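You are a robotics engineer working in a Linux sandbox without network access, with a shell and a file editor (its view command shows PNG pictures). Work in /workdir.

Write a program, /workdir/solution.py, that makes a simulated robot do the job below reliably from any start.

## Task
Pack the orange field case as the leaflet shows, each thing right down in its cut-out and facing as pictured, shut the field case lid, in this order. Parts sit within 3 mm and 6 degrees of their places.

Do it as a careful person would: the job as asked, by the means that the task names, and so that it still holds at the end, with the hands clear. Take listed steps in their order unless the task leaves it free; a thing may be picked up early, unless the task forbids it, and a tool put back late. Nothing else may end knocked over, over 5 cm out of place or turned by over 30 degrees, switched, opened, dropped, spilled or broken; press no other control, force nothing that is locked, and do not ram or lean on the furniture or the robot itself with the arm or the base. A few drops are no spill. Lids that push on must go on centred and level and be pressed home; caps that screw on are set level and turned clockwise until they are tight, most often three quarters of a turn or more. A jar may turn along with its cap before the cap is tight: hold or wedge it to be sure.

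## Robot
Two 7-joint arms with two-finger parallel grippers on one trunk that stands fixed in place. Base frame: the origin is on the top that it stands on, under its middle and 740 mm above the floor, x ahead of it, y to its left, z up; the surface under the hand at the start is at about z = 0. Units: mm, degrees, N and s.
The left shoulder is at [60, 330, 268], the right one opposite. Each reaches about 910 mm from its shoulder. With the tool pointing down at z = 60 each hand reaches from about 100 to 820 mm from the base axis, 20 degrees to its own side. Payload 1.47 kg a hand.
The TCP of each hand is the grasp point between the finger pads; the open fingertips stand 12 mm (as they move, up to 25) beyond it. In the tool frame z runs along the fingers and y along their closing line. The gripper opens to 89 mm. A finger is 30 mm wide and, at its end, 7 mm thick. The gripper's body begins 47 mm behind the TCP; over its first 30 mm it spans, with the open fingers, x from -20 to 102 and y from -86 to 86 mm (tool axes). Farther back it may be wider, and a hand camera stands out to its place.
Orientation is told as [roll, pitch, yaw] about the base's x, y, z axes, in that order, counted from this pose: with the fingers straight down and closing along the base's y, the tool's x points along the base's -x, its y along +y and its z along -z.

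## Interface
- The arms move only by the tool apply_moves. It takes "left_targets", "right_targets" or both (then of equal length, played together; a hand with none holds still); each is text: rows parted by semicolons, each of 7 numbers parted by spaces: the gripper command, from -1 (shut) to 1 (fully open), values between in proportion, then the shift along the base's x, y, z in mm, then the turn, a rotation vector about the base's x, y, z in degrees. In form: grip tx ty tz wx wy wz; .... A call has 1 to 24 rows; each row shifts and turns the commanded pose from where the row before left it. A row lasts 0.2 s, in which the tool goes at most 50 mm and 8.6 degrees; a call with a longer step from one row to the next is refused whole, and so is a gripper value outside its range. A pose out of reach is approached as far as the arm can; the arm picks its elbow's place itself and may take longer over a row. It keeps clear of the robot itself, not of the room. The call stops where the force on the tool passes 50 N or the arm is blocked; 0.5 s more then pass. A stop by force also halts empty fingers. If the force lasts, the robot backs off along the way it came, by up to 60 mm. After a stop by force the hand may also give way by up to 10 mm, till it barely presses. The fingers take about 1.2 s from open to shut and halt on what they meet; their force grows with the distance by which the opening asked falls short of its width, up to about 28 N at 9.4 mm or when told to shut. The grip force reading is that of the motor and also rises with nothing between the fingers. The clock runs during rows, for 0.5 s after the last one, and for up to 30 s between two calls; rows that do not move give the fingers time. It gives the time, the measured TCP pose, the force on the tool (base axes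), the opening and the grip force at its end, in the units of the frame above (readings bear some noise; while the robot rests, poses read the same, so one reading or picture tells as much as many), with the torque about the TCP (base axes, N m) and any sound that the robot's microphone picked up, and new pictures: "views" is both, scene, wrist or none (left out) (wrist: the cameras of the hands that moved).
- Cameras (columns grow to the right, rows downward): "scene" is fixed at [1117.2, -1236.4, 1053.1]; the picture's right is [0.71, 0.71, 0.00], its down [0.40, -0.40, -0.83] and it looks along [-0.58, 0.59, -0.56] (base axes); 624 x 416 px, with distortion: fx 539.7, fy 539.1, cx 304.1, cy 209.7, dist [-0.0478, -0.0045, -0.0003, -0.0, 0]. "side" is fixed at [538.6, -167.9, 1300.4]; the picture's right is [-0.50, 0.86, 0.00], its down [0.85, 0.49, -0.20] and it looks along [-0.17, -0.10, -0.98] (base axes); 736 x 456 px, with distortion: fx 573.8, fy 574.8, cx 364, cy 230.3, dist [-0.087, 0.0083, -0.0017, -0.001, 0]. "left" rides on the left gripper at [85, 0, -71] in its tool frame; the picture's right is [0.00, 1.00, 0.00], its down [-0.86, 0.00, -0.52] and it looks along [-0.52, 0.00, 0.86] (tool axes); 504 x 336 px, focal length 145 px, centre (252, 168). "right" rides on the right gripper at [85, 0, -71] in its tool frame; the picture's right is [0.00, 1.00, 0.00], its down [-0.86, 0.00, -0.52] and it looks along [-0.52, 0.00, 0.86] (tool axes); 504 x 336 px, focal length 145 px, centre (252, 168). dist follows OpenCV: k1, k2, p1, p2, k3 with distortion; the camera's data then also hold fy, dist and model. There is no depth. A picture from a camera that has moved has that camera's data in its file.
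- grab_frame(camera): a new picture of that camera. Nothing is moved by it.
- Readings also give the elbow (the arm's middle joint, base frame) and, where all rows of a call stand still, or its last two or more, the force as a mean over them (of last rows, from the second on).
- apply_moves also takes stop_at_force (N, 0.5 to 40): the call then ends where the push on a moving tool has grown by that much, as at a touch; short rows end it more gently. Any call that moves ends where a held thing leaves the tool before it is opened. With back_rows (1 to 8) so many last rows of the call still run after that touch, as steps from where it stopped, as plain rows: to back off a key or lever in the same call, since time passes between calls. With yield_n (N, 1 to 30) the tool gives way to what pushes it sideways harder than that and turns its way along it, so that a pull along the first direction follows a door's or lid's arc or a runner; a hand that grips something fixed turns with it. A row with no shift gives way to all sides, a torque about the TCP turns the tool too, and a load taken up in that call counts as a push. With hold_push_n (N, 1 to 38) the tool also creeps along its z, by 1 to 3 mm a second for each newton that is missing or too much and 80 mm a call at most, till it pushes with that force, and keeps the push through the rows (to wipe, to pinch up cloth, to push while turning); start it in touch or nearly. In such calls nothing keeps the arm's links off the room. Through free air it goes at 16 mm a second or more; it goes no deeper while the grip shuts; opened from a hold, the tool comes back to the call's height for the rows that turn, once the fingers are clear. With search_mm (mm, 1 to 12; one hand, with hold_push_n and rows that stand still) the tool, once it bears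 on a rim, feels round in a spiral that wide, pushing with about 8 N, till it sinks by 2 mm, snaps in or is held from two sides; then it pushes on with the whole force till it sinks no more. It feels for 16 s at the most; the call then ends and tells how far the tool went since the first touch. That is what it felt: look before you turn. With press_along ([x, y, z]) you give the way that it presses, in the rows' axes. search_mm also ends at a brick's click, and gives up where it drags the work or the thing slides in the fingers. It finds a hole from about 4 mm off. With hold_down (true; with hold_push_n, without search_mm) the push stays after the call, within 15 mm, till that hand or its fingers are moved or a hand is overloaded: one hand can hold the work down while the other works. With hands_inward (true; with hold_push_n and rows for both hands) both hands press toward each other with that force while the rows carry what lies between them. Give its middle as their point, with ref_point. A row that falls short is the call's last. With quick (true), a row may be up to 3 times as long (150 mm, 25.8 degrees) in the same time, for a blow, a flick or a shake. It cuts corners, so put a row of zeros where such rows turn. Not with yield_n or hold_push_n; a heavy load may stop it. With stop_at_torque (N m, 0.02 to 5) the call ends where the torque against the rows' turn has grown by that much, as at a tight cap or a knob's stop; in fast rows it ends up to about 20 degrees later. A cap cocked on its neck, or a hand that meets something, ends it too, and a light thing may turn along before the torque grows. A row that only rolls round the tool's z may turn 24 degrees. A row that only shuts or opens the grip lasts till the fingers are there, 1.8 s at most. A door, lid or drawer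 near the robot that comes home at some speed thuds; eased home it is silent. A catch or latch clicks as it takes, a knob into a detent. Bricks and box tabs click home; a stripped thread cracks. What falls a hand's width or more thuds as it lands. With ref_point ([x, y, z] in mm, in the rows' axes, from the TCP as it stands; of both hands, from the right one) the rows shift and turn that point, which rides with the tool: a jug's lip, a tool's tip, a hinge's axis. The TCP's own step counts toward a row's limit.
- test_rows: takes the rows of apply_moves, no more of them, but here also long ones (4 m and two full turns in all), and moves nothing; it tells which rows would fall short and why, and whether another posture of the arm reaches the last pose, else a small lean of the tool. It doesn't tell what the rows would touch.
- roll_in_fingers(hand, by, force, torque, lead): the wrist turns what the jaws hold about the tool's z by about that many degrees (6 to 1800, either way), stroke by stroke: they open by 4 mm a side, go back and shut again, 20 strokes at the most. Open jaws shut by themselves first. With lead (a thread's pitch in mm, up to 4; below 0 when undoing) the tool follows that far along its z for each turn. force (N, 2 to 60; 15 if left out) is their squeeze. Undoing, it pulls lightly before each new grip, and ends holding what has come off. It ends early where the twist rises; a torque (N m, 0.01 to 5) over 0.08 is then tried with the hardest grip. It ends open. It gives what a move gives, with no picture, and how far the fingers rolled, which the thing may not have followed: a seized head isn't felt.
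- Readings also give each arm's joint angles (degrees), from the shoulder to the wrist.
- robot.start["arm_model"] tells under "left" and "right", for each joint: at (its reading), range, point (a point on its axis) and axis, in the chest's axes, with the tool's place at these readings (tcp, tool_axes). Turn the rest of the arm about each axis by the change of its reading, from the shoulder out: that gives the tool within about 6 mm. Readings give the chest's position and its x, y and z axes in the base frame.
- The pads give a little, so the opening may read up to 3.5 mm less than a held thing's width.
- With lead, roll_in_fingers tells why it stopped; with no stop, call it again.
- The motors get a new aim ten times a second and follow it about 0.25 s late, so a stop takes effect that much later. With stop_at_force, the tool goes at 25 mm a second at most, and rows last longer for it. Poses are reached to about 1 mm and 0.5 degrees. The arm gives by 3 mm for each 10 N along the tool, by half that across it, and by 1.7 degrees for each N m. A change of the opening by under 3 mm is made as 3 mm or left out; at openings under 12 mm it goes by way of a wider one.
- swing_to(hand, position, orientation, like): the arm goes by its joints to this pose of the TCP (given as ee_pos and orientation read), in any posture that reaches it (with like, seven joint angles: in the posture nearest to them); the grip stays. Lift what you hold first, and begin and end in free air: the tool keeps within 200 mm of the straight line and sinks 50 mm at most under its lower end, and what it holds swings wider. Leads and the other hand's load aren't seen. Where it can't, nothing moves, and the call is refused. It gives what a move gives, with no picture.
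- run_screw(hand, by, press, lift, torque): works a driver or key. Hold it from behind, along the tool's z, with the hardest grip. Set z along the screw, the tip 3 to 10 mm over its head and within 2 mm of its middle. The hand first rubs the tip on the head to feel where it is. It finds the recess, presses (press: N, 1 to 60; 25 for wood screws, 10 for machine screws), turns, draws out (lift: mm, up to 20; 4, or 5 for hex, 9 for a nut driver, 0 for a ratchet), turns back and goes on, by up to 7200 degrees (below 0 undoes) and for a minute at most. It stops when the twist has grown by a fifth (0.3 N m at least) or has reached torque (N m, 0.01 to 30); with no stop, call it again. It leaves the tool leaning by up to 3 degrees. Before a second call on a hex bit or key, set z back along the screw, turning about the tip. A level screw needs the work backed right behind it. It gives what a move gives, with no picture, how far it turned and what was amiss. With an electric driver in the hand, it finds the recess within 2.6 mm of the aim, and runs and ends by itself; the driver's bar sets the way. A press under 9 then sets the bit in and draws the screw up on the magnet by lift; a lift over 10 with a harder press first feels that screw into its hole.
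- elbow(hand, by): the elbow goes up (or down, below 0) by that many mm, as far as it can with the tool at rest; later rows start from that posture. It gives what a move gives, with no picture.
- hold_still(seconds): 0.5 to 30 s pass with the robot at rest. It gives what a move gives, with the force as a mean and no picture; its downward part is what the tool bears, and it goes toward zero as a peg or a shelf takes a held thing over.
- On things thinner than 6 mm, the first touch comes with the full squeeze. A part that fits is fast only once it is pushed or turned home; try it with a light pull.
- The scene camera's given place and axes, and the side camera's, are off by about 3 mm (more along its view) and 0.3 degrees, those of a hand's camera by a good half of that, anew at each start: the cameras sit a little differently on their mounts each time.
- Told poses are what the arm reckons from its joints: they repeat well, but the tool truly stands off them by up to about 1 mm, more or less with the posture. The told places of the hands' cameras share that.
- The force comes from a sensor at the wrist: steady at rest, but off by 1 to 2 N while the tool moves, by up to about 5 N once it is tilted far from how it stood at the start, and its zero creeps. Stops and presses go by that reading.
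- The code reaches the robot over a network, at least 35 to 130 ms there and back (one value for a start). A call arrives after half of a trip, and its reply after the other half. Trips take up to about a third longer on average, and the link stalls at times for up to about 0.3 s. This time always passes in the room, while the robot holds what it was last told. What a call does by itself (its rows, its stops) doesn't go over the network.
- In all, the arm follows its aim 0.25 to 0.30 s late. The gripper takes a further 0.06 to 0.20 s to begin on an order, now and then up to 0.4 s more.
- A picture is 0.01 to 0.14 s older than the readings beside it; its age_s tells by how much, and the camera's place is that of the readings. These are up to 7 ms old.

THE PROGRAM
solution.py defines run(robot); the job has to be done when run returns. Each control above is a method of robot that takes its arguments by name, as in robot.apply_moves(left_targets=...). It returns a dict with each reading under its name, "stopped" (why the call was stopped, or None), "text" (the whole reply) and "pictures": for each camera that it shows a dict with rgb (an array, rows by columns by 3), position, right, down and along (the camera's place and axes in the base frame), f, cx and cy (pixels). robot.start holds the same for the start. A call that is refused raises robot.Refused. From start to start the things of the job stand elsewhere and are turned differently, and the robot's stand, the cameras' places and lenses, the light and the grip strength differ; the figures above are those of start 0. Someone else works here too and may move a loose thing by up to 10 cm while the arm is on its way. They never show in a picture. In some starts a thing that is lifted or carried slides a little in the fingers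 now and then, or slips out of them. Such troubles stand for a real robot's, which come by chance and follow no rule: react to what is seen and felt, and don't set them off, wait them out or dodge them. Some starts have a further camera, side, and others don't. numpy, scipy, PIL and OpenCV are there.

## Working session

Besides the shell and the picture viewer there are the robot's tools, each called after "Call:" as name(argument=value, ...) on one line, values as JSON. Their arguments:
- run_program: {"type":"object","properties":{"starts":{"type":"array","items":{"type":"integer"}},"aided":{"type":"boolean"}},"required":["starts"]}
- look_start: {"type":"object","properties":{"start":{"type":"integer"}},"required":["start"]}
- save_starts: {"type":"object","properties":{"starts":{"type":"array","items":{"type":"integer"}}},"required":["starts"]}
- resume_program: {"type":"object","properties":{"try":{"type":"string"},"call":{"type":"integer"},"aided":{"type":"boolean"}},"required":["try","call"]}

Start 0 reads:
time: 0.0
left_ee_pos: [320.0, -5.9, 466.4]
left_orientation: [0.0, -0.1, -0.1]
left_ft_force: [0.0, 0.0, 0.0]
left_moment: [0.0, 0.0, 0.0]
left_gripper_width: 88.8
left_finger_force: 0.1
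left_joint angles: [46.3, -4.4, 5.5, 82.0, 0.4, 102.3, -128.1]
left_elbow: [77.0, 304.9, 563.9]
right_ee_pos: [411.8, -500.6, 482.6]
right_orientation: [0.1, 0.1, 0.0]
right_ft_force: [0.0, 0.0, 0.0]
right_moment: [0.0, 0.0, 0.0]
right_gripper_width: 88.8
right_finger_force: 0.1
right_joint angles: [-13.3, -9.4, -10.6, 84.1, -1.7, 105.2, 155.8]
right_elbow: [61.1, -339.9, 566.1]
chest position: [-0.1, -0.0, 267.9]
chest axes: [[1.0, -0.0002, 0.0], [0.0002, 1.0, 0.0], [0.0, 0.0, 1.0]]
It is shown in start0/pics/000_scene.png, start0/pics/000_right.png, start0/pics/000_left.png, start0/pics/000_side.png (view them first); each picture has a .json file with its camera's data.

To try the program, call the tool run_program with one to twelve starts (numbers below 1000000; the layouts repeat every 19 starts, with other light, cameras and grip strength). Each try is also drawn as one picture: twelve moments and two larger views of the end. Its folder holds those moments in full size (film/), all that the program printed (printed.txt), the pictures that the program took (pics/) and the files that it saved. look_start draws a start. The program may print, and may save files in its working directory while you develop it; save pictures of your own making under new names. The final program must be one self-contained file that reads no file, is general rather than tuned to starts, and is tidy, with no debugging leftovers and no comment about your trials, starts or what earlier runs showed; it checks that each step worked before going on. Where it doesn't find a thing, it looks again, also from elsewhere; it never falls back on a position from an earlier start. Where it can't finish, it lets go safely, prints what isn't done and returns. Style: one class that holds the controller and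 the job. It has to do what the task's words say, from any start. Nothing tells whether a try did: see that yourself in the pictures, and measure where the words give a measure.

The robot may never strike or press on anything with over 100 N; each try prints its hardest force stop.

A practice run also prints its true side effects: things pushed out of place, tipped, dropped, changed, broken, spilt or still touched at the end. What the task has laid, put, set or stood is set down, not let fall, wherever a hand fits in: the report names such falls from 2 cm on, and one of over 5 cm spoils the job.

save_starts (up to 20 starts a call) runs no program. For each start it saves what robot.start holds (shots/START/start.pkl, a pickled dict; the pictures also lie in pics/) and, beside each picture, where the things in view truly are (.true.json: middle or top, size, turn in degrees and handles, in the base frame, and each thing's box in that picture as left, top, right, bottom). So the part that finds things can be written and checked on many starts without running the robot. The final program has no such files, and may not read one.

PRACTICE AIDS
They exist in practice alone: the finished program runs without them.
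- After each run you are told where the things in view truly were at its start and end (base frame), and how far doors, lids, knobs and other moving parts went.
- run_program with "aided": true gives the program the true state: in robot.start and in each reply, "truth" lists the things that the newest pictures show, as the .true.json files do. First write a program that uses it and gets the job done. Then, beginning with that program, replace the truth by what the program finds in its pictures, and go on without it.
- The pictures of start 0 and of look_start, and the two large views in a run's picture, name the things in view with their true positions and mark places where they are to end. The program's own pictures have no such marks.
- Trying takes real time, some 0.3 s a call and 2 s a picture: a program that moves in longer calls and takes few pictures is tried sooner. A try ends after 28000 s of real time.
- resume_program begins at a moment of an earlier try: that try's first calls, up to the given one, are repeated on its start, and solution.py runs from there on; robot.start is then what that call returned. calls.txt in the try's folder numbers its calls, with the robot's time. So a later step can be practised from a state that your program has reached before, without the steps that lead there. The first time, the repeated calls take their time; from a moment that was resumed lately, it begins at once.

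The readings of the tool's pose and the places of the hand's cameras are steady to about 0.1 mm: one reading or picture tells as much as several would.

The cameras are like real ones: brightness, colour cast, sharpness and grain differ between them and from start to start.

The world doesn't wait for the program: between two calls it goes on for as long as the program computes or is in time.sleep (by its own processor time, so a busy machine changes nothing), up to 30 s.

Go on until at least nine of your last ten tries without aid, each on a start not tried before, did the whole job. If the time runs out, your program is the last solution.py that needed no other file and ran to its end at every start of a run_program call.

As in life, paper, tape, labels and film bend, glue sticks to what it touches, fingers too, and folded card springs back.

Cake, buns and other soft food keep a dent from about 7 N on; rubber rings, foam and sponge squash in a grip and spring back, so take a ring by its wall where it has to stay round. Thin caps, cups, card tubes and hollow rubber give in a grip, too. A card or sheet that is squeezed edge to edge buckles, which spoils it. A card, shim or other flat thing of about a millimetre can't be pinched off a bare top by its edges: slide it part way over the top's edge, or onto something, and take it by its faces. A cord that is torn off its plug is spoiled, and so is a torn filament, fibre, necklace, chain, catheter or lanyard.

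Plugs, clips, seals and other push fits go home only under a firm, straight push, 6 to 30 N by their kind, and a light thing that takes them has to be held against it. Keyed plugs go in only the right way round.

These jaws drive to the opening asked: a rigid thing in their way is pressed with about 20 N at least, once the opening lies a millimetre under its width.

```bash
cd /workdir; ls -laR . | head -50; cat start0/pics/*.json; nproc; free -g; python3 -V; pip list 2>/dev/null
```

```text
.:
total 16
drwxr-xr-x  4 agent agent 4096 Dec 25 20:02 .
drwxr-xr-x 22 root  root  4096 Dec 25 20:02 ..
drwxr-xr-x  2 agent agent 4096 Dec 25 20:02 pics
drwxr-xr-x  3 agent agent 4096 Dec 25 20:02 start0

./pics:
total 8
drwxr-xr-x 2 agent agent 4096 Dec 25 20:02 .
drwxr-xr-x 4 agent agent 4096 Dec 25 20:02 ..

./start0:
total 12
drwxr-xr-x 3 agent agent 4096 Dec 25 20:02 .
drwxr-xr-x 4 agent agent 4096 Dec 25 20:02 ..
drwxr-xr-x 2 agent agent 4096 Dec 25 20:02 pics

./start0/pics:
total 1472
drwxr-xr-x 2 agent agent   4096 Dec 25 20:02 .
drwxr-xr-x 3 agent agent   4096 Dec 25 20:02 ..
-rw-r--r-- 1 agent agent    193 Jan  1  1970 000_left.json
-rw-r--r-- 1 agent agent 261650 Jan  1  1970 000_left.png
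-rw-r--r-- 1 agent agent    193 Jan  1  1970 000_right.json
-rw-r--r-- 1 agent agent 295684 Jan  1  1970 000_right.png
-rw-r--r-- 1 agent agent    276 Jan  1  1970 000_scene.json
-rw-r--r-- 1 agent agent 396123 Jan  1  1970 000_scene.png
-rw-r--r-- 1 agent agent    275 Jan  1  1970 000_side.json
-rw-r--r-- 1 agent agent 521614 Jan  1  1970 000_side.png
{"position": [234.6, -6.3, 536.5], "right": [-0.0001, 1.0, -0.0011], "down": [0.8547, 0.0007, 0.5191], "along": [0.5191, -0.0009, -0.8547], "f": 144.8, "cx": 252.0, "cy": 168.0, "age_s": 0.017}{"position": [326.6, -500.4, 553.5], "right": [-0.0009, 1.0, 0.0007], "down": [0.8562, 0.0004, 0.5167], "along": [0.5167, 0.0011, -0.8562], "f": 144.8, "cx": 252.0, "cy": 168.0, "age_s": 0.025}{"position": [1117.2, -1236.4, 1053.1], "right": [0.7086, 0.7056, 0.0], "down": [0.3969, -0.3985, -0.8268], "along": [-0.5834, 0.5859, -0.5624], "f": 539.7, "cx": 304.1, "cy": 209.7, "fy": 539.1, "dist": [-0.0478, -0.0045, -0.0003, -0.0, 0], "model": "radial", "age_s": 0.081}{"position": [538.6, -167.9, 1300.4], "right": [-0.5029, 0.8644, 0.0], "down": [0.8475, 0.4931, -0.1965], "along": [-0.1698, -0.0988, -0.9805], "f": 573.8, "cx": 364.0, "cy": 230.3, "fy": 574.8, "dist": [-0.087, 0.0083, -0.0017, -0.001, 0], "model": "radial", "age_s": 0.064}2
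               total        used        free      shared  buff/cache   available
Mem:               3           0           3           0           0           3
Swap:              0           0           0
Python 3.13.15
```

View /workdir/start0/pics/000_scene.png

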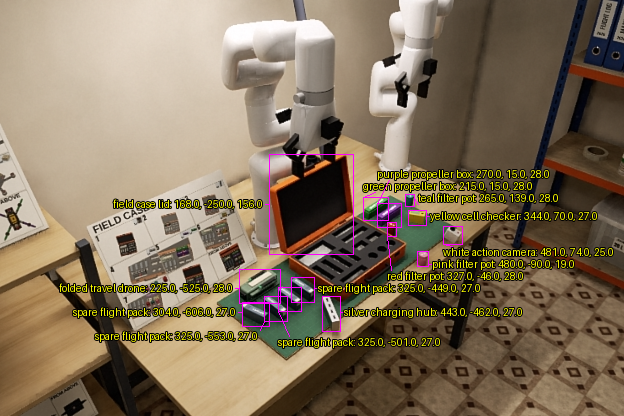

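View /workdir/start0/pics/000_side.png

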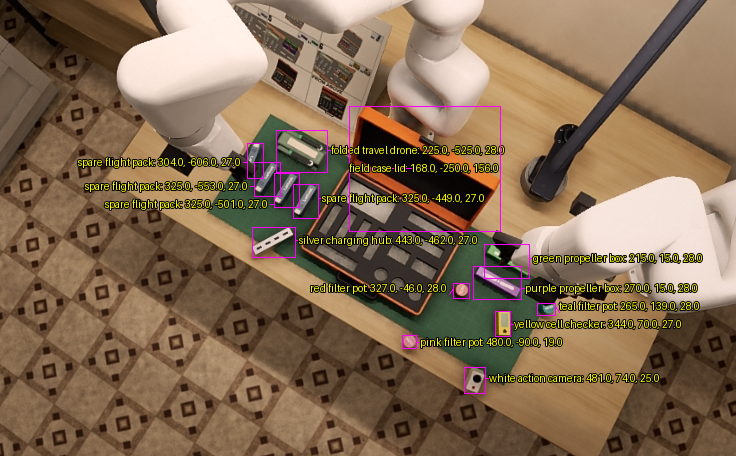

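View /workdir/start0/pics/000_left.png

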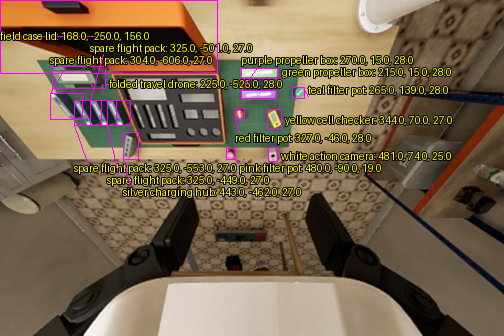

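View /workdir/start0/pics/000_right.png

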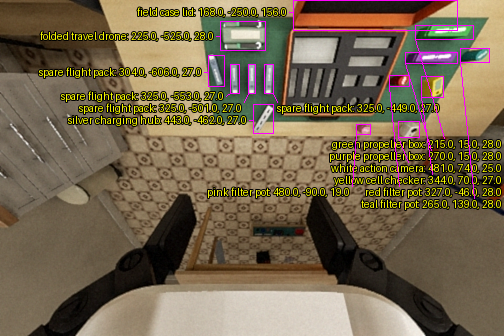

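Call:
save_starts(starts=[0,1,2,3,4,5,6,7,8,9,10,11,12,13,14,15,16,17,18])

```text
shots/0: start.pkl, pics/000_scene.true.json, pics/000_right.true.json, pics/000_left.true.json, pics/000_side.true.json
shots/1: start.pkl, pics/000_scene.true.json, pics/000_right.true.json, pics/000_left.true.json, pics/000_side.true.json
shots/2: start.pkl, pics/000_scene.true.json, pics/000_right.true.json, pics/000_left.true.json, pics/000_side.true.json
shots/3: start.pkl, pics/000_scene.true.json, pics/000_right.true.json, pics/000_left.true.json, pics/000_side.true.json
shots/4: start.pkl, pics/000_scene.true.json, pics/000_right.true.json, pics/000_left.true.json, pics/000_side.true.json
shots/5: start.pkl, pics/000_scene.true.json, pics/000_right.true.json, pics/000_left.true.json, pics/000_side.true.json
shots/6: start.pkl, pics/000_scene.true.json, pics/000_right.true.json, pics/000_left.true.json, pics/000_side.true.json
shots/7: start.pkl, pics/000_scene.true.json, pics/000_right.true.json, pics/000_left.true.json, pics/000_side.true.json
shots/8: start.pkl, pics/000_scene.true.json, pics/000_right.true.json, pics/000_left.true.json, pics/000_side.true.json
shots/9: start.pkl, pics/000_scene.true.json, pics/000_right.true.json, pics/000_left.true.json, pics/000_side.true.json
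shots/10: start.pkl, pics/000_scene.true.json, pics/000_right.true.json, pics/000_left.true.json, pics/000_side.true.json
shots/11: start.pkl, pics/000_scene.true.json, pics/000_right.true.json, pics/000_left.true.json, pics/000_side.true.json
shots/12: start.pkl, pics/000_scene.true.json, pics/000_right.true.json, pics/000_left.true.json, pics/000_side.true.json
shots/13: start.pkl, pics/000_scene.true.json, pics/000_right.true.json, pics/000_left.true.json, pics/000_side.true.json
shots/14: start.pkl, pics/000_scene.true.json, pics/000_right.true.json, pics/000_left.true.json, pics/000_side.true.json
shots/15: start.pkl, pics/000_scene.true.json, pics/000_right.true.json, pics/000_left.true.json, pics/000_side.true.json
shots/16: start.pkl, pics/000_scene.true.json, pics/000_right.true.json, pics/000_left.true.json, pics/000_side.true.json
shots/17: start.pkl, pics/000_scene.true.json, pics/000_right.true.json, pics/000_left.true.json, pics/000_side.true.json
shots/18: start.pkl, pics/000_scene.true.json, pics/000_right.true.json, pics/000_left.true.json, pics/000_side.true.json
```

```bash
cd /workdir; ls -R shots/0; cat shots/0/pics/000_scene.true.json; echo; python3 -c "
import pickle
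s=pickle.load(open('shots/0/start.pkl','rb'))
for k,v in s.items():
    if k=='pictures':
        for c,p in v.items(): print(c,{a:(b if a!='rgb' else b.shape) for a,b in p.items()})
    else: print(k,v)
"; python3 -c "
import numpy, scipy, cv2, PIL; print(numpy.__version__, scipy.__version__, cv2.__version__, PIL.__version__)
try:
    import matplotlib; print('mpl')
except Exception as e: print(e)
"; which gcc g++ cc
```

```text
shots/0:
pics
start.pkl

shots/0/pics:
000_left.json
000_left.png
000_left.true.json
000_right.json
000_right.png
000_right.true.json
000_scene.json
000_scene.png
000_scene.true.json
000_side.json
000_side.png
000_side.true.json
{"time_s": 0.0, "things": [{"name": "folded travel drone", "centre": [225.0, -525.0, 28.0], "size": [120.0, 55.0, 38.0], "yaw": 90.0, "tilt": 0, "foot_top_z": [9.0, 47.0], "box": [239, 269, 280, 303]}, {"name": "spare flight pack", "centre": [304.0, -606.0, 27.0], "size": [19.0, 74.0, 35.0], "yaw": -77.0, "tilt": 0, "foot_top_z": [9.0, 44.0], "box": [242, 302, 269, 326]}, {"name": "spare flight pack", "centre": [325.0, -553.0, 27.0], "size": [19.0, 74.0, 35.0], "yaw": 90.0, "tilt": 0, "foot_top_z": [9.0, 44.0], "box": [264, 296, 287, 321]}, {"name": "spare flight pack", "centre": [325.0, -501.0, 27.0], "size": [19.0, 74.0, 35.0], "yaw": 90.0, "tilt": 0, "foot_top_z": [9.0, 44.0], "box": [278, 287, 301, 311]}, {"name": "spare flight pack", "centre": [325.0, -449.0, 27.0], "size": [19.0, 74.0, 35.0], "yaw": 90.0, "tilt": 0, "foot_top_z": [9.0, 44.0], "box": [291, 277, 314, 302]}, {"name": "green propeller box", "centre": [215.0, 15.0, 28.0], "size": [104.0, 22.0, 37.0], "yaw": 90.0, "tilt": 0, "foot_top_z": [9.0, 46.0], "box": [363, 197, 388, 220]}, {"name": "purple propeller box", "centre": [270.0, 15.0, 28.0], "size": [104.0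, 22.0, 37.0], "yaw": 90.0, "tilt": 0, "foot_top_z": [9.0, 46.0], "box": [377, 203, 401, 227]}, {"name": "white action camera", "centre": [481.0, 74.0, 25.0], "size": [44.0, 28.0, 41.0], "yaw": 9.0, "tilt": 15, "foot_top_z": [0.0, 51.0], "box": [443, 226, 462, 244]}, {"name": "yellow cell checker", "centre": [344.0, 70.0, 27.0], "size": [52.0, 26.0, 36.0], "yaw": 29.0, "tilt": 0, "foot_top_z": [9.0, 45.0], "box": [408, 210, 426, 225]}, {"name": "red filter pot", "centre": [327.0, -46.0, 28.0], "size": [28.0, 28.0, 38.0], "yaw": 5.0, "tilt": 0, "foot_top_z": [9.0, 47.0], "box": [387, 222, 396, 236]}, {"name": "teal filter pot", "centre": [265.0, 139.0, 28.0], "size": [28.0, 28.0, 38.0], "yaw": 138.0, "tilt": 0, "foot_top_z": [9.0, 47.0], "box": [405, 194, 414, 206]}, {"name": "pink filter pot", "centre": [480.0, -90.0, 19.0], "size": [28.0, 28.0, 38.0], "yaw": 75.0, "tilt": 0, "foot_top_z": [0.0, 38.0], "box": [417, 251, 428, 266]}, {"name": "silver charging hub", "centre": [443.0, -462.0, 27.0], "size": [96.0, 22.0, 36.0], "yaw": 149.0, "tilt": 0, "foot_top_z": [9.0, 45.0], "box": [322, 296, 340, 331]}, {"name": "field case lid", "centre": [168.0, -250.0, 156.0], "handles": [[150.0, -250.0, 266.0]], "moves": "turns", "axis": [0.0, -1.0, 0.0], "pivot": [212.0, -250.0, 53.0], "now": 102.0, "shut_open": [0.0, 102.0], "box": [269, 154, 353, 254]}]}
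stopped None
text time: 0.0
left_ee_pos: [320.0, -5.9, 466.4]
left_orientation: [0.0, -0.1, -0.1]
left_ft_force: [0.0, 0.0, 0.0]
left_moment: [0.0, 0.0, 0.0]
left_gripper_width: 88.8
left_finger_force: 0.1
left_joint angles: [46.3, -4.4, 5.5, 82.0, 0.4, 102.3, -128.1]
left_elbow: [77.0, 304.9, 563.9]
right_ee_pos: [411.8, -500.6, 482.6]
right_orientation: [0.1, 0.1, 0.0]
right_ft_force: [0.0, 0.0, 0.0]
right_moment: [0.0, 0.0, 0.0]
right_gripper_width: 88.8
right_finger_force: 0.1
right_joint angles: [-13.3, -9.4, -10.6, 84.1, -1.7, 105.2, 155.8]
right_elbow: [61.1, -339.9, 566.1]
chest position: [-0.1, -0.0, 267.9]
chest axes: [[1.0, -0.0002, 0.0], [0.0002, 1.0, 0.0], [0.0, 0.0, 1.0]]
time 0.0
left_ee_pos [320.0, -5.9, 466.4]
left_orientation [0.0, -0.1, -0.1]
left_ft_force [0.0, 0.0, 0.0]
left_moment [0.0, 0.0, 0.0]
left_gripper_width 88.8
left_finger_force 0.1
left_joint angles [46.3, -4.4, 5.5, 82.0, 0.4, 102.3, -128.1]
left_elbow [77.0, 304.9, 563.9]
right_ee_pos [411.8, -500.6, 482.6]
right_orientation [0.1, 0.1, 0.0]
right_ft_force [0.0, 0.0, 0.0]
right_moment [0.0, 0.0, 0.0]
right_gripper_width 88.8
right_finger_force 0.1
right_joint angles [-13.3, -9.4, -10.6, 84.1, -1.7, 105.2, 155.8]
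right_elbow [61.1, -339.9, 566.1]
chest position [-0.1, -0.0, 267.9]
chest axes [[1.0, -0.0002, 0.0], [0.0002, 1.0, 0.0], [0.0, 0.0, 1.0]]
scene {'position': array([ 1117.2, -1236.4,  1053.1]), 'right': array([0.7086, 0.7056, 0.    ]), 'down': array([ 0.3969, -0.3985, -0.8268]), 'along': array([-0.5834,  0.5859, -0.5624]), 'f': 539.7, 'cx': 304.1, 'cy': 209.7, 'fy': 539.1, 'dist': array([-0.0478, -0.0045, -0.0003, -0.    ,  0.    ]), 'model': 'radial', 'age_s': 0.081, 'rgb': (416, 624, 3)}
right {'position': array([ 326.6, -500.4,  553.5]), 'right': array([-9.e-04,  1.e+00,  7.e-04]), 'down': array([8.562e-01, 4.000e-04, 5.167e-01]), 'along': array([ 0.5167,  0.0011, -0.8562]), 'f': 144.8, 'cx': 252.0, 'cy': 168.0, 'age_s': 0.025, 'rgb': (336, 504, 3)}
left {'position': array([234.6,  -6.3, 536.5]), 'right': array([-1.0e-04,  1.0e+00, -1.1e-03]), 'down': array([8.547e-01, 7.000e-04, 5.191e-01]), 'along': array([ 0.5191, -0.0009, -0.8547]), 'f': 144.8, 'cx': 252.0, 'cy': 168.0, 'age_s': 0.017, 'rgb': (336, 504, 3)}
side {'position': array([ 538.6, -167.9, 1300.4]), 'right': array([-0.5029,  0.8644,  0.    ]), 'down': array([ 0.8475,  0.4931, -0.1965]), 'along': array([-0.1698, -0.0988, -0.9805]), 'f': 573.8, 'cx': 364.0, 'cy': 230.3, 'fy': 574.8, 'dist': array([-0.087 ,  0.0083, -0.0017, -0.001 ,  0.    ]), 'model': 'radial', 'age_s': 0.064, 'rgb': (456, 736, 3)}
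arm_model {'left': {'at': [46.34, -4.36, 5.52, 82.01, 0.36, 102.26, -128.13], 'range': [[-175.0, 175.0], [-116.0, 118.0], [-175.0, 175.0], [-3.0, 181.0], [-175.0, 175.0], [-95.0, 178.0], [-175.0, 175.0]], 'point': [[60.0, 330.0, 0.0], [60.0, 330.0, 0.0], [44.6, 346.1, 292.2], [76.9, 304.9, 296.2], [272.6, 54.2, 445.0], [272.6, 54.2, 445.0], [319.6, -5.7, 348.1]], 'axis': [[0.0, 0.0, -1.0], [0.7235, 0.6904, 0.0], [0.0525, -0.055, -0.9971], [0.7863, 0.6177, 0.0073], [-0.6023, 0.7692, -0.2135], [0.7872, 0.6167, 0.0012], [-0.0018, 0.0002, 1.0]], 'slides': [False, False, False, False, False, False, False], 'tcp': [319.9, -5.7, 198.3], 'tool_axes': [[-1.0, 0.0009, -0.0018], [0.0009, 1.0, -0.0002], [0.0018, -0.0002, -1.0]]}, 'right': {'at': [-13.27, -9.4, -10.64, 84.14, -1.73, 105.2, 155.79], 'range': [[-175.0, 175.0], [-116.0, 118.0], [-175.0, 175.0], [-3.0, 181.0], [-175.0, 175.0], [-95.0, 178.0], [-175.0, 175.0]], 'point': [[60.0, -330.0, 0.0], [60.0, -330.0, 0.0], [13.4, -319.0, 289.1], [60.7, -340.1, 297.5], [342.9, -469.8, 461.5], [342.9, -469.8, 461.5], [412.1, -500.8, 364.4]], 'axis': [[0.0, 0.0, 1.0], [0.2296, 0.9733, 0.0], [-0.159, 0.0375, 0.9866], [0.403, 0.9147, 0.0302], [0.8804, -0.3964, 0.2604], [0.4103, 0.9119, 0.0011], [-0.0012, 0.0017, -1.0]], 'slides': [False, False, False, False, False, False, False], 'tcp': [411.9, -500.6, 214.6], 'tool_axes': [[-1.0, 0.0002, 0.0012], [0.0003, 1.0, 0.0017], [-0.0012, 0.0017, -1.0]]}}
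2.3.5 1.16.1 4.12.0 12.3.0
No module named 'matplotlib'which: no gcc in (/usr/local/sbin:/usr/local/bin:/usr/sbin:/usr/bin:/sbin:/bin)
which: no g++ in (/usr/local/sbin:/usr/local/bin:/usr/sbin:/usr/bin:/sbin:/bin)
which: no cc in (/usr/local/sbin:/usr/local/bin:/usr/sbin:/usr/bin:/sbin:/bin)
```

```bash
cd /workdir; python3 -c "
import json
for s in range(19):
    T={}
    print('== start',s)
    seen=[]
    for c in ['scene','side','left','right']:
        try: t=json.load(open(f'shots/{s}/pics/000_{c}.true.json'))
        except Exception as e: continue
        for th in t['things']:
            key=(th['name'],tuple(th['centre']))
            if key in seen: continue
            seen.append(key)
            if s<5:
                print('  ',th['name'],th['centre'],th.get('size'),th.get('yaw'),th.get('tilt'),th.get('foot_top_z'),th.get('pivot'),th.get('axis'),th.get('now'),th.get('handles'))
    if s>=5: print([k[0] for k in seen])
"
python3 -c "
from PIL import Image
for k in range(3):
    ims=[Image.open(f'/workdir/shots/{s}/pics/000_scene.png').convert('RGB') for s in range(1+6*k,7+6*k)]
    print([i.size for i in ims])
    W=Image.new('RGB',(2*740,3*480))
    for i,im in enumerate(ims): W.paste(im,((i%2)*740,(i//2)*480))
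    W.save(f'/tmp/m{k}.png')
"
```

```text
== start 0
   folded travel drone [225.0, -525.0, 28.0] [120.0, 55.0, 38.0] 90.0 0 [9.0, 47.0] None None None None
   spare flight pack [304.0, -606.0, 27.0] [19.0, 74.0, 35.0] -77.0 0 [9.0, 44.0] None None None None
   spare flight pack [325.0, -553.0, 27.0] [19.0, 74.0, 35.0] 90.0 0 [9.0, 44.0] None None None None
   spare flight pack [325.0, -501.0, 27.0] [19.0, 74.0, 35.0] 90.0 0 [9.0, 44.0] None None None None
   spare flight pack [325.0, -449.0, 27.0] [19.0, 74.0, 35.0] 90.0 0 [9.0, 44.0] None None None None
   green propeller box [215.0, 15.0, 28.0] [104.0, 22.0, 37.0] 90.0 0 [9.0, 46.0] None None None None
   purple propeller box [270.0, 15.0, 28.0] [104.0, 22.0, 37.0] 90.0 0 [9.0, 46.0] None None None None
   white action camera [481.0, 74.0, 25.0] [44.0, 28.0, 41.0] 9.0 15 [0.0, 51.0] None None None None
   yellow cell checker [344.0, 70.0, 27.0] [52.0, 26.0, 36.0] 29.0 0 [9.0, 45.0] None None None None
   red filter pot [327.0, -46.0, 28.0] [28.0, 28.0, 38.0] 5.0 0 [9.0, 47.0] None None None None
   teal filter pot [265.0, 139.0, 28.0] [28.0, 28.0, 38.0] 138.0 0 [9.0, 47.0] None None None None
   pink filter pot [480.0, -90.0, 19.0] [28.0, 28.0, 38.0] 75.0 0 [0.0, 38.0] None None None None
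   silver charging hub [443.0, -462.0, 27.0] [96.0, 22.0, 36.0] 149.0 0 [9.0, 45.0] None None None None
   field case lid [168.0, -250.0, 156.0] None None None None [212.0, -250.0, 53.0] [0.0, -1.0, 0.0] 102.0 [[150.0, -250.0, 266.0]]
== start 1
   folded travel drone [318.0, -654.0, 27.0] [120.0, 55.0, 38.0] 106.0 7 [0.0, 53.0] None None None None
   spare flight pack [425.0, -605.0, 27.0] [19.0, 74.0, 35.0] 90.0 0 [9.0, 44.0] None None None None
   spare flight pack [425.0, -553.0, 27.0] [19.0, 74.0, 35.0] 90.0 0 [9.0, 44.0] None None None None
   spare flight pack [425.0, -501.0, 27.0] [19.0, 74.0, 35.0] 90.0 0 [9.0, 44.0] None None None None
   spare flight pack [488.0, -462.0, 27.0] [19.0, 74.0, 35.0] -4.0 0 [9.0, 44.0] None None None None
   green propeller box [371.0, -46.0, 28.0] [104.0, 22.0, 37.0] -8.0 0 [9.0, 46.0] None None None None
   purple propeller box [428.0, 5.0, 28.0] [104.0, 22.0, 37.0] -10.0 0 [9.0, 46.0] None None None None
   white action camera [559.0, 174.0, 14.0] [44.0, 28.0, 41.0] -27.0 90 [0.0, 28.0] None None None None
   yellow cell checker [449.0, 107.0, 27.0] [52.0, 26.0, 36.0] -31.0 0 [9.0, 45.0] None None None None
   red filter pot [579.0, -71.0, 14.0] [28.0, 28.0, 38.0] 90.0 90 [-2.0, 30.0] None None None None
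   teal filter pot [377.0, 113.0, 28.0] [28.0, 28.0, 38.0] -103.0 0 [9.0, 47.0] None None None None
   pink filter pot [497.0, -57.0, 28.0] [28.0, 28.0, 38.0] -9.0 0 [9.0, 47.0] None None None None
   silver charging hub [584.0, -631.0, 11.0] [96.0, 22.0, 36.0] -84.0 90 [0.0, 22.0] None None None None
   field case lid [268.0, -250.0, 156.0] None None None None [312.0, -250.0, 53.0] [0.0, -1.0, 0.0] 102.0 [[250.0, -250.0, 266.0]]
   orange field case [432.0, -250.0, 31.0] [300.0, 234.0, 44.0] 90.0 0 [9.0, 53.0] None None None None
   green kit board [420.0, -250.0, 5.0] [780.0, 280.0, 9.0] 90.0 0 [0.0, 9.0] None None None None
== start 2
   folded travel drone [325.0, -525.0, 28.0] [120.0, 55.0, 38.0] 90.0 0 [9.0, 47.0] None None None None
   spare flight pack [425.0, -605.0, 27.0] [19.0, 74.0, 35.0] 90.0 0 [9.0, 44.0] None None None None
   spare flight pack [425.0, -553.0, 27.0] [19.0, 74.0, 35.0] 90.0 0 [9.0, 44.0] None None None None
   spare flight pack [425.0, -501.0, 27.0] [19.0, 74.0, 35.0] 90.0 0 [9.0, 44.0] None None None None
   spare flight pack [425.0, -449.0, 27.0] [19.0, 74.0, 35.0] 90.0 0 [9.0, 44.0] None None None None
   green propeller box [315.0, 15.0, 28.0] [104.0, 22.0, 37.0] 90.0 0 [9.0, 46.0] None None None None
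   purple propeller box [370.0, 15.0, 28.0] [104.0, 22.0, 37.0] 90.0 0 [9.0, 46.0] None None None None
   white action camera [494.0, -51.0, 30.0] [44.0, 28.0, 41.0] 161.0 0 [9.0, 50.0] None None None None
   yellow cell checker [455.0, 82.0, 27.0] [52.0, 26.0, 36.0] -8.0 0 [9.0, 45.0] None None None None
   red filter pot [417.0, -44.0, 28.0] [28.0, 28.0, 38.0] 150.0 0 [9.0, 47.0] None None None None
   teal filter pot [244.0, 104.0, 14.0] [28.0, 28.0, 38.0] -90.0 90 [-6.0, 34.0] None None None None
   pink filter pot [531.0, 124.0, 28.0] [28.0, 28.0, 38.0] 50.0 0 [9.0, 47.0] None None None None
   silver charging hub [587.0, -505.0, 11.0] [96.0, 22.0, 36.0] -87.0 90 [0.0, 22.0] None None None None
   field case lid [268.0, -250.0, 156.0] None None None None [312.0, -250.0, 53.0] [0.0, -1.0, 0.0] 102.0 [[250.0, -250.0, 266.0]]
   orange field case [432.0, -250.0, 31.0] [300.0, 234.0, 44.0] 90.0 0 [9.0, 53.0] None None None None
   green kit board [420.0, -250.0, 5.0] [780.0, 280.0, 9.0] 90.0 0 [0.0, 9.0] None None None None
== start 3
   folded travel drone [325.0, -525.0, 28.0] [120.0, 55.0, 38.0] 90.0 0 [9.0, 47.0] None None None None
   spare flight pack [425.0, -605.0, 27.0] [19.0, 74.0, 35.0] 90.0 0 [9.0, 44.0] None None None None
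   spare flight pack [425.0, -553.0, 27.0] [19.0, 74.0, 35.0] 90.0 0 [9.0, 44.0] None None None None
   spare flight pack [425.0, -501.0, 27.0] [19.0, 74.0, 35.0] 90.0 0 [9.0, 44.0] None None None None
   spare flight pack [425.0, -449.0, 27.0] [19.0, 74.0, 35.0] 90.0 0 [9.0, 44.0] None None None None
   green propeller box [315.0, 15.0, 28.0] [104.0, 22.0, 37.0] 90.0 0 [9.0, 46.0] None None None None
   purple propeller box [385.0, 47.0, 28.0] [104.0, 22.0, 37.0] -101.0 0 [9.0, 46.0] None None None None
   white action camera [577.0, 37.0, 26.0] [44.0, 28.0, 41.0] -154.0 14 [0.0, 52.0] None None None None
   yellow cell checker [456.0, 91.0, 27.0] [52.0, 26.0, 36.0] 16.0 0 [9.0, 45.0] None None None None
   red filter pot [377.0, 139.0, 28.0] [28.0, 28.0, 38.0] 120.0 0 [9.0, 47.0] None None None None
   teal filter pot [430.0, -52.0, 28.0] [28.0, 28.0, 38.0] 104.0 0 [9.0, 47.0] None None None None
   pink filter pot [506.0, 170.0, 14.0] [28.0, 28.0, 38.0] -3.0 90 [-5.0, 33.0] None None None None
   silver charging hub [555.0, -584.0, 27.0] [96.0, 22.0, 36.0] -176.0 0 [9.0, 45.0] None None None None
   field case lid [268.0, -250.0, 156.0] None None None None [312.0, -250.0, 53.0] [0.0, -1.0, 0.0] 102.0 [[250.0, -250.0, 266.0]]
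   field case leaflet [125.0, -623.0, 133.0] [420.0, 193.0, 265.0] 97.0 0 [0.0, 265.0] None None None None
== start 4
   folded travel drone [275.0, -525.0, 28.0] [120.0, 55.0, 38.0] 90.0 0 [9.0, 47.0] None None None None
   spare flight pack [375.0, -605.0, 27.0] [19.0, 74.0, 35.0] 90.0 0 [9.0, 44.0] None None None None
   spare flight pack [375.0, -553.0, 27.0] [19.0, 74.0, 35.0] 90.0 0 [9.0, 44.0] None None None None
   spare flight pack [388.0, -500.0, 27.0] [19.0, 74.0, 35.0] 107.0 0 [9.0, 44.0] None None None None
   spare flight pack [478.0, -466.0, 27.0] [19.0, 74.0, 35.0] 152.0 0 [9.0, 44.0] None None None None
   green propeller box [265.0, 15.0, 28.0] [104.0, 22.0, 37.0] 90.0 0 [9.0, 46.0] None None None None
   purple propeller box [334.0, 21.0, 28.0] [104.0, 22.0, 37.0] 77.0 0 [9.0, 46.0] None None None None
   white action camera [520.0, -19.0, 27.0] [44.0, 28.0, 41.0] 158.0 19 [0.0, 55.0] None None None None
   yellow cell checker [392.0, 107.0, 27.0] [52.0, 26.0, 36.0] -72.0 0 [9.0, 45.0] None None None None
   red filter pot [530.0, 52.0, 19.0] [28.0, 28.0, 38.0] -132.0 0 [0.0, 38.0] None None None None
   teal filter pot [331.0, 112.0, 28.0] [28.0, 28.0, 38.0] 117.0 0 [9.0, 47.0] None None None None
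   pink filter pot [461.0, 35.0, 28.0] [28.0, 28.0, 38.0] -79.0 0 [9.0, 47.0] None None None None
   silver charging hub [508.0, -572.0, 27.0] [96.0, 22.0, 36.0] -17.0 0 [9.0, 45.0] None None None None
   field case lid [218.0, -250.0, 156.0] None None None None [262.0, -250.0, 53.0] [0.0, -1.0, 0.0] 102.0 [[200.0, -250.0, 266.0]]
   orange field case [382.0, -250.0, 31.0] [300.0, 234.0, 44.0] 90.0 0 [9.0, 53.0] None None None None
== start 5
['folded travel drone', 'spare flight pack', 'spare flight pack', 'spare flight pack', 'spare flight pack', 'green propeller box', 'purple propeller box', 'white action camera', 'yellow cell checker', 'red filter pot', 'teal filter pot', 'pink filter pot', 'silver charging hub', 'field case lid']
== start 6
['folded travel drone', 'spare flight pack', 'spare flight pack', 'spare flight pack', 'spare flight pack', 'green propeller box', 'purple propeller box', 'white action camera', 'yellow cell checker', 'red filter pot', 'teal filter pot', 'pink filter pot', 'silver charging hub', 'field case lid', 'orange field case']
== start 7
['folded travel drone', 'spare flight pack', 'spare flight pack', 'spare flight pack', 'spare flight pack', 'green propeller box', 'purple propeller box', 'white action camera', 'yellow cell checker', 'red filter pot', 'teal filter pot', 'pink filter pot', 'silver charging hub', 'field case lid', 'orange field case']
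== start 8
['folded travel drone', 'spare flight pack', 'spare flight pack', 'spare flight pack', 'spare flight pack', 'green propeller box', 'purple propeller box', 'white action camera', 'yellow cell checker', 'red filter pot', 'teal filter pot', 'pink filter pot', 'silver charging hub', 'field case lid']
== start 9
['folded travel drone', 'spare flight pack', 'spare flight pack', 'spare flight pack', 'spare flight pack', 'green propeller box', 'purple propeller box', 'white action camera', 'yellow cell checker', 'red filter pot', 'teal filter pot', 'pink filter pot', 'silver charging hub', 'field case lid']
== start 10
['folded travel drone', 'spare flight pack', 'spare flight pack', 'spare flight pack', 'spare flight pack', 'green propeller box', 'purple propeller box', 'white action camera', 'yellow cell checker', 'red filter pot', 'teal filter pot', 'pink filter pot', 'silver charging hub', 'field case lid', 'orange field case']
== start 11
['folded travel drone', 'spare flight pack', 'spare flight pack', 'spare flight pack', 'spare flight pack', 'green propeller box', 'purple propeller box', 'white action camera', 'yellow cell checker', 'red filter pot', 'teal filter pot', 'pink filter pot', 'silver charging hub', 'field case lid', 'orange field case', 'green kit board']
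== start 12
['folded travel drone', 'spare flight pack', 'spare flight pack', 'spare flight pack', 'spare flight pack', 'green propeller box', 'purple propeller box', 'white action camera', 'yellow cell checker', 'red filter pot', 'teal filter pot', 'pink filter pot', 'silver charging hub', 'field case lid', 'orange field case', 'green kit board']
== start 13
['folded travel drone', 'spare flight pack', 'spare flight pack', 'spare flight pack', 'spare flight pack', 'green propeller box', 'purple propeller box', 'white action camera', 'yellow cell checker', 'red filter pot', 'teal filter pot', 'pink filter pot', 'silver charging hub', 'field case lid', 'orange field case', 'green kit board']
== start 14
['folded travel drone', 'spare flight pack', 'spare flight pack', 'spare flight pack', 'spare flight pack', 'green propeller box', 'purple propeller box', 'white action camera', 'yellow cell checker', 'red filter pot', 'teal filter pot', 'pink filter pot', 'silver charging hub', 'field case lid', 'orange field case', 'green kit board']
== start 15
['folded travel drone', 'spare flight pack', 'spare flight pack', 'spare flight pack', 'spare flight pack', 'green propeller box', 'purple propeller box', 'white action camera', 'yellow cell checker', 'red filter pot', 'teal filter pot', 'pink filter pot', 'silver charging hub', 'field case lid', 'orange field case', 'green kit board']
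== start 16
['folded travel drone', 'spare flight pack', 'spare flight pack', 'spare flight pack', 'spare flight pack', 'green propeller box', 'purple propeller box', 'white action camera', 'yellow cell checker', 'red filter pot', 'teal filter pot', 'pink filter pot', 'silver charging hub', 'field case lid']
== start 17
['folded travel drone', 'spare flight pack', 'spare flight pack', 'spare flight pack', 'spare flight pack', 'green propeller box', 'purple propeller box', 'white action camera', 'yellow cell checker', 'red filter pot', 'teal filter pot', 'pink filter pot', 'silver charging hub', 'field case lid', 'orange field case']
== start 18
['folded travel drone', 'spare flight pack', 'spare flight pack', 'spare flight pack', 'spare flight pack', 'green propeller box', 'purple propeller box', 'white action camera', 'yellow cell checker', 'red filter pot', 'teal filter pot', 'pink filter pot', 'silver charging hub', 'field case lid', 'orange field case', 'green kit board']
[(624, 416), (624, 416), (624, 416), (624, 416), (624, 416), (624, 416)]
[(624, 416), (624, 416), (624, 416), (624, 416), (624, 416), (624, 416)]
[(624, 416), (624, 416), (624, 416), (624, 416), (624, 416), (624, 416)]
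```

View /tmp/m0.png

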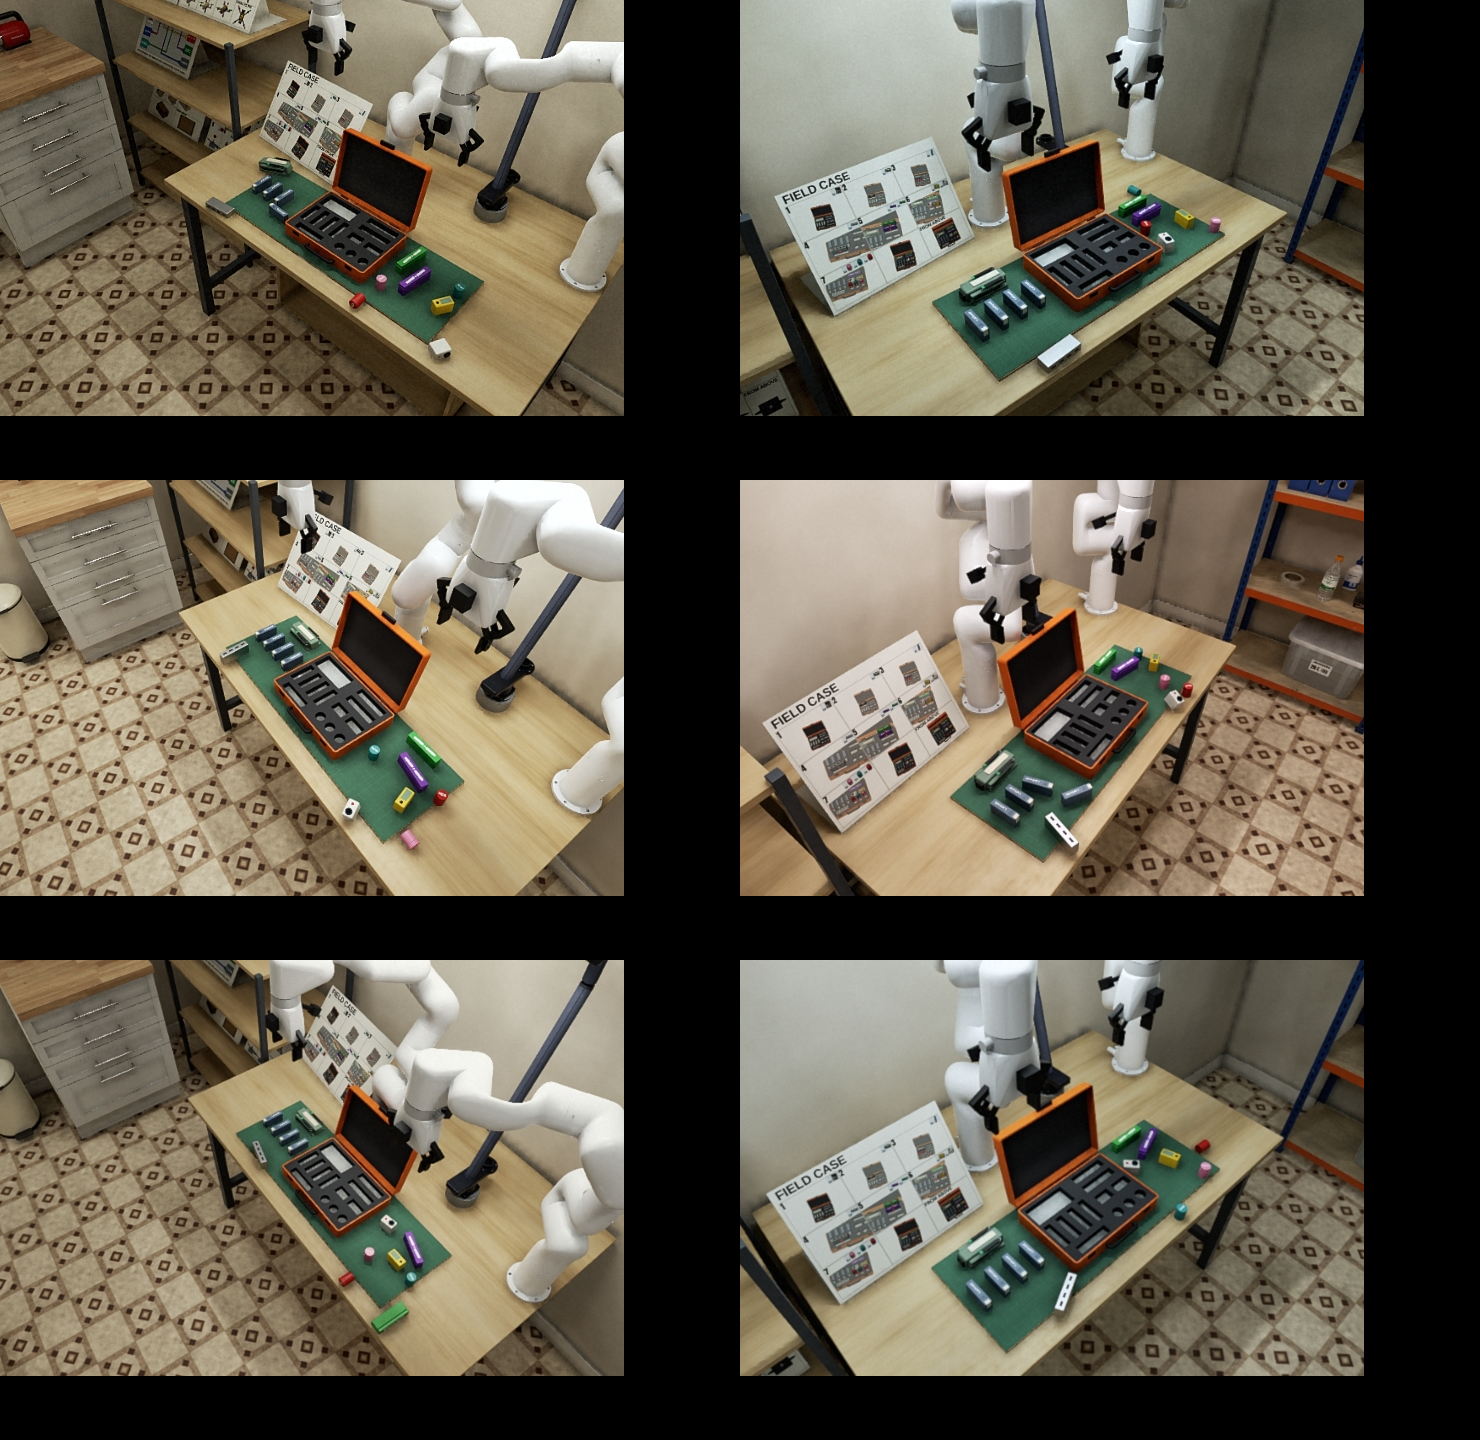

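```bash
cd /workdir; python3 -c "
import json,pickle
from collections import defaultdict
for s in range(19):
    st=pickle.load(open(f'shots/{s}/start.pkl','rb'))
    seen={}
    for c in ['scene','side','left','right']:
        try: t=json.load(open(f'shots/{s}/pics/000_{c}.true.json'))
        except Exception as e: continue
        for th in t['things']:
            seen[(th['name'],tuple(th['centre']))]=th
    lid=[v for v in seen.values() if v['name']=='field case lid'][0]
    print(s,'pivot',lid['pivot'],lid['axis'],'L',st['left_ee_pos'],st['left_orientation'],'R',st['right_ee_pos'],st['right_orientation'],'chest',st['chest position'],list(st['pictures']))
    print('     odd:',[(v['name'].replace('spare ','').replace('folded ',''),v['centre'][:2],v['tilt']) for v in seen.values() if v.get('tilt',0)>0 or (v.get('foot_top_z',[9])[0]<8 and 'board' not in v['name'])])
"
```

```text
0 pivot [212.0, -250.0, 53.0] [0.0, -1.0, 0.0] L [320.0, -5.9, 466.4] [0.0, -0.1, -0.1] R [411.8, -500.6, 482.6] [0.1, 0.1, 0.0] chest [-0.1, -0.0, 267.9] ['scene', 'right', 'left', 'side']
     odd: [('white action camera', [481.0, 74.0], 15), ('pink filter pot', [480.0, -90.0], 0)]
1 pivot [312.0, -250.0, 53.0] [0.0, -1.0, 0.0] L [318.6, -36.5, 376.9] [0.0, 0.0, 0.0] R [301.2, -449.4, 463.7] [0.0, -0.1, -0.1] chest [-0.2, 0.0, 267.8] ['scene', 'right', 'left', 'side']
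     odd: [('travel drone', [318.0, -654.0], 7), ('white action camera', [559.0, 174.0], 90), ('red filter pot', [579.0, -71.0], 90), ('silver charging hub', [584.0, -631.0], 90)]
2 pivot [312.0, -250.0, 53.0] [0.0, -1.0, 0.0] L [319.2, -26.7, 376.6] [0.0, 0.0, 0.0] R [422.5, -504.6, 407.8] [0.0, -0.1, 0.0] chest [-0.1, 0.0, 268.0] ['scene', 'right', 'left', 'side']
     odd: [('teal filter pot', [244.0, 104.0], 90), ('silver charging hub', [587.0, -505.0], 90)]
3 pivot [312.0, -250.0, 53.0] [0.0, -1.0, 0.0] L [320.3, -2.4, 447.4] [0.0, 0.0, 0.0] R [374.3, -497.8, 410.6] [0.0, 0.0, 0.0] chest [0.0, 0.0, 268.1] ['scene', 'right', 'left', 'side']
     odd: [('white action camera', [577.0, 37.0], 14), ('pink filter pot', [506.0, 170.0], 90), ('field case leaflet', [125.0, -623.0], 0)]
4 pivot [262.0, -250.0, 53.0] [0.0, -1.0, 0.0] L [319.1, -27.5, 398.5] [0.0, 0.0, 0.0] R [290.1, -448.5, 416.6] [0.0, 0.0, 0.0] chest [-0.0, 0.1, 267.9] ['scene', 'right', 'left', 'side']
     odd: [('white action camera', [520.0, -19.0], 19), ('red filter pot', [530.0, 52.0], 0)]
5 pivot [212.0, -250.0, 53.0] [0.0, -1.0, 0.0] L [320.3, -3.9, 447.8] [0.0, 0.0, 0.0] R [330.2, -488.4, 431.9] [0.0, 0.0, 0.0] chest [0.1, -0.0, 267.9] ['scene', 'right', 'left', 'side']
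     odd: [('green propeller box', [457.0, 177.0], 90), ('red filter pot', [485.0, 20.0], 90)]
6 pivot [312.0, -250.0, 53.0] [0.0, -1.0, 0.0] L [318.2, -37.2, 408.7] [0.0, 0.0, 0.0] R [387.5, -450.4, 446.6] [0.0, 0.0, 0.0] chest [-0.1, -0.1, 268.0] ['scene', 'right', 'left', 'side']
     odd: [('red filter pot', [475.0, 170.0], 90), ('teal filter pot', [582.0, -77.0], 0)]
7 pivot [312.0, -250.0, 53.0] [0.0, -1.0, 0.0] L [315.7, -52.5, 409.7] [0.1, 0.1, -0.1] R [396.6, -527.6, 492.8] [0.0, -0.1, -0.1] chest [0.1, 0.2, 268.0] ['scene', 'right', 'left', 'side']
     odd: [('white action camera', [581.0, 19.0], 13), ('silver charging hub', [578.0, -484.0], 10)]
8 pivot [312.0, -250.0, 53.0] [0.0, -1.0, 0.0] L [391.4, -14.7, 420.5] [0.0, 0.0, 0.0] R [412.1, -487.7, 440.4] [0.0, 0.0, 0.0] chest [0.1, 0.0, 268.1] ['scene', 'right', 'left', 'side']
     odd: [('white action camera', [580.0, -250.0], 0), ('teal filter pot', [432.0, 174.0], 90), ('pink filter pot', [594.0, 14.0], 90), ('silver charging hub', [575.0, -535.0], 11)]
9 pivot [312.0, -250.0, 53.0] [0.0, -1.0, 0.0] L [319.5, -28.3, 411.0] [0.0, 0.0, 0.0] R [310.2, -429.6, 478.6] [-0.1, 0.0, 0.0] chest [-0.1, -0.1, 268.0] ['scene', 'right', 'left', 'side']
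     odd: [('teal filter pot', [392.0, 167.0], 90), ('pink filter pot', [578.0, -117.0], 0)]
10 pivot [312.0, -250.0, 53.0] [0.0, -1.0, 0.0] L [315.5, -55.7, 431.9] [0.0, 0.0, 0.0] R [348.9, -418.4, 429.2] [0.0, 0.0, 0.1] chest [-0.2, -0.0, 267.8] ['scene', 'right', 'left', 'side']
     odd: [('teal filter pot', [581.0, -59.0], 90)]
11 pivot [312.0, -250.0, 53.0] [0.0, -1.0, 0.0] L [317.1, -46.3, 376.6] [0.1, 0.0, 0.0] R [437.5, -468.5, 408.6] [0.0, 0.0, 0.0] chest [-0.0, 0.1, 268.0] ['scene', 'right', 'left', 'side']
     odd: [('teal filter pot', [601.0, -7.0], 90), ('pink filter pot', [582.0, 51.0], 0)]
12 pivot [212.0, -250.0, 53.0] [0.0, -1.0, 0.0] L [316.5, -49.5, 409.8] [0.0, 0.0, 0.0] R [258.8, -293.6, 446.0] [0.0, -0.1, 0.0] chest [-0.0, -0.0, 267.9] ['scene', 'right', 'left', 'side']
     odd: []
13 pivot [312.0, -250.0, 53.0] [0.0, -1.0, 0.0] L [318.4, -33.9, 376.6] [0.0, 0.0, -0.1] R [342.5, -392.8, 431.8] [0.1, 0.1, -0.1] chest [0.0, 0.1, 268.1] ['scene', 'right', 'left', 'side']
     odd: [('red filter pot', [577.0, 67.0], 0), ('silver charging hub', [573.0, -543.0], 13)]
14 pivot [212.0, -250.0, 53.0] [0.0, -1.0, 0.0] L [315.8, -52.2, 376.9] [0.0, 0.0, 0.0] R [373.7, -467.9, 424.0] [0.0, 0.0, 0.0] chest [-0.1, 0.1, 268.0] ['scene', 'right', 'left', 'side']
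     odd: [('red filter pot', [476.0, -20.0], 0), ('teal filter pot', [385.0, 174.0], 90), ('silver charging hub', [482.0, -590.0], 0)]
15 pivot [312.0, -250.0, 53.0] [0.0, -1.0, 0.0] L [315.6, -54.3, 376.5] [0.1, 0.1, 0.0] R [329.7, -388.4, 473.5] [-0.1, -0.1, 0.0] chest [0.0, -0.1, 267.8] ['scene', 'right', 'left', 'side']
     odd: [('green propeller box', [487.0, 154.0], 11), ('white action camera', [577.0, -44.0], 15), ('teal filter pot', [589.0, 13.0], 90)]
16 pivot [312.0, -250.0, 53.0] [0.0, -1.0, 0.0] L [319.6, -21.1, 443.3] [-0.1, -0.1, -0.1] R [413.3, -479.9, 463.3] [0.0, 0.0, 0.0] chest [0.1, -0.1, 268.0] ['scene', 'right', 'left', 'side']
     odd: [('white action camera', [589.0, -52.0], 90), ('red filter pot', [582.0, -176.0], 0), ('silver charging hub', [577.0, -579.0], 11)]
17 pivot [262.0, -250.0, 53.0] [0.0, -1.0, 0.0] L [316.5, -51.0, 414.7] [0.0, 0.0, 0.0] R [337.2, -408.9, 470.9] [0.1, 0.0, 0.1] chest [-0.1, 0.1, 268.0] ['scene', 'right', 'left', 'side']
     odd: [('white action camera', [542.0, 8.0], 90), ('pink filter pot', [533.0, 114.0], 90), ('silver charging hub', [531.0, -245.0], 0)]
18 pivot [312.0, -250.0, 53.0] [0.0, -1.0, 0.0] L [317.5, -36.9, 376.8] [0.1, 0.1, 0.0] R [397.9, -474.6, 480.4] [0.1, 0.0, 0.0] chest [0.1, 0.3, 267.8] ['scene', 'right', 'left', 'side']
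     odd: [('red filter pot', [540.0, 171.0], 90)]
```

Call:
look_start(start=2)

```text
time: 0.0
left_ee_pos: [319.2, -26.7, 376.6]
left_orientation: [0.0, 0.0, 0.0]
left_ft_force: [0.0, 0.0, 0.0]
left_moment: [0.0, 0.0, 0.0]
left_gripper_width: 88.8
left_finger_force: 0.0
left_joint angles: [48.1, -6.6, 5.4, 99.7, 0.6, 86.9, -126.5]
left_elbow: [68.9, 313.2, 565.0]
right_ee_pos: [422.5, -504.6, 407.8]
right_orientation: [0.0, -0.1, 0.0]
right_ft_force: [0.0, 0.0, 0.0]
right_moment: [0.0, 0.0, 0.0]
right_gripper_width: 88.8
right_finger_force: 0.0
right_joint angles: [-74.6, -17.6, 39.3, 100.5, 11.1, 93.1, 144.0]
right_elbow: [78.9, -273.0, 560.1]
chest position: [-0.1, 0.0, 268.0]
chest axes: [[1.0, 0.0, 0.0], [0.0, 1.0, 0.0], [0.0, 0.0, 1.0]]
pictures: runs/002_start2/pics/000_scene.png, runs/002_start2/pics/000_right.png, runs/002_start2/pics/000_left.png, runs/002_start2/pics/000_side.png
```

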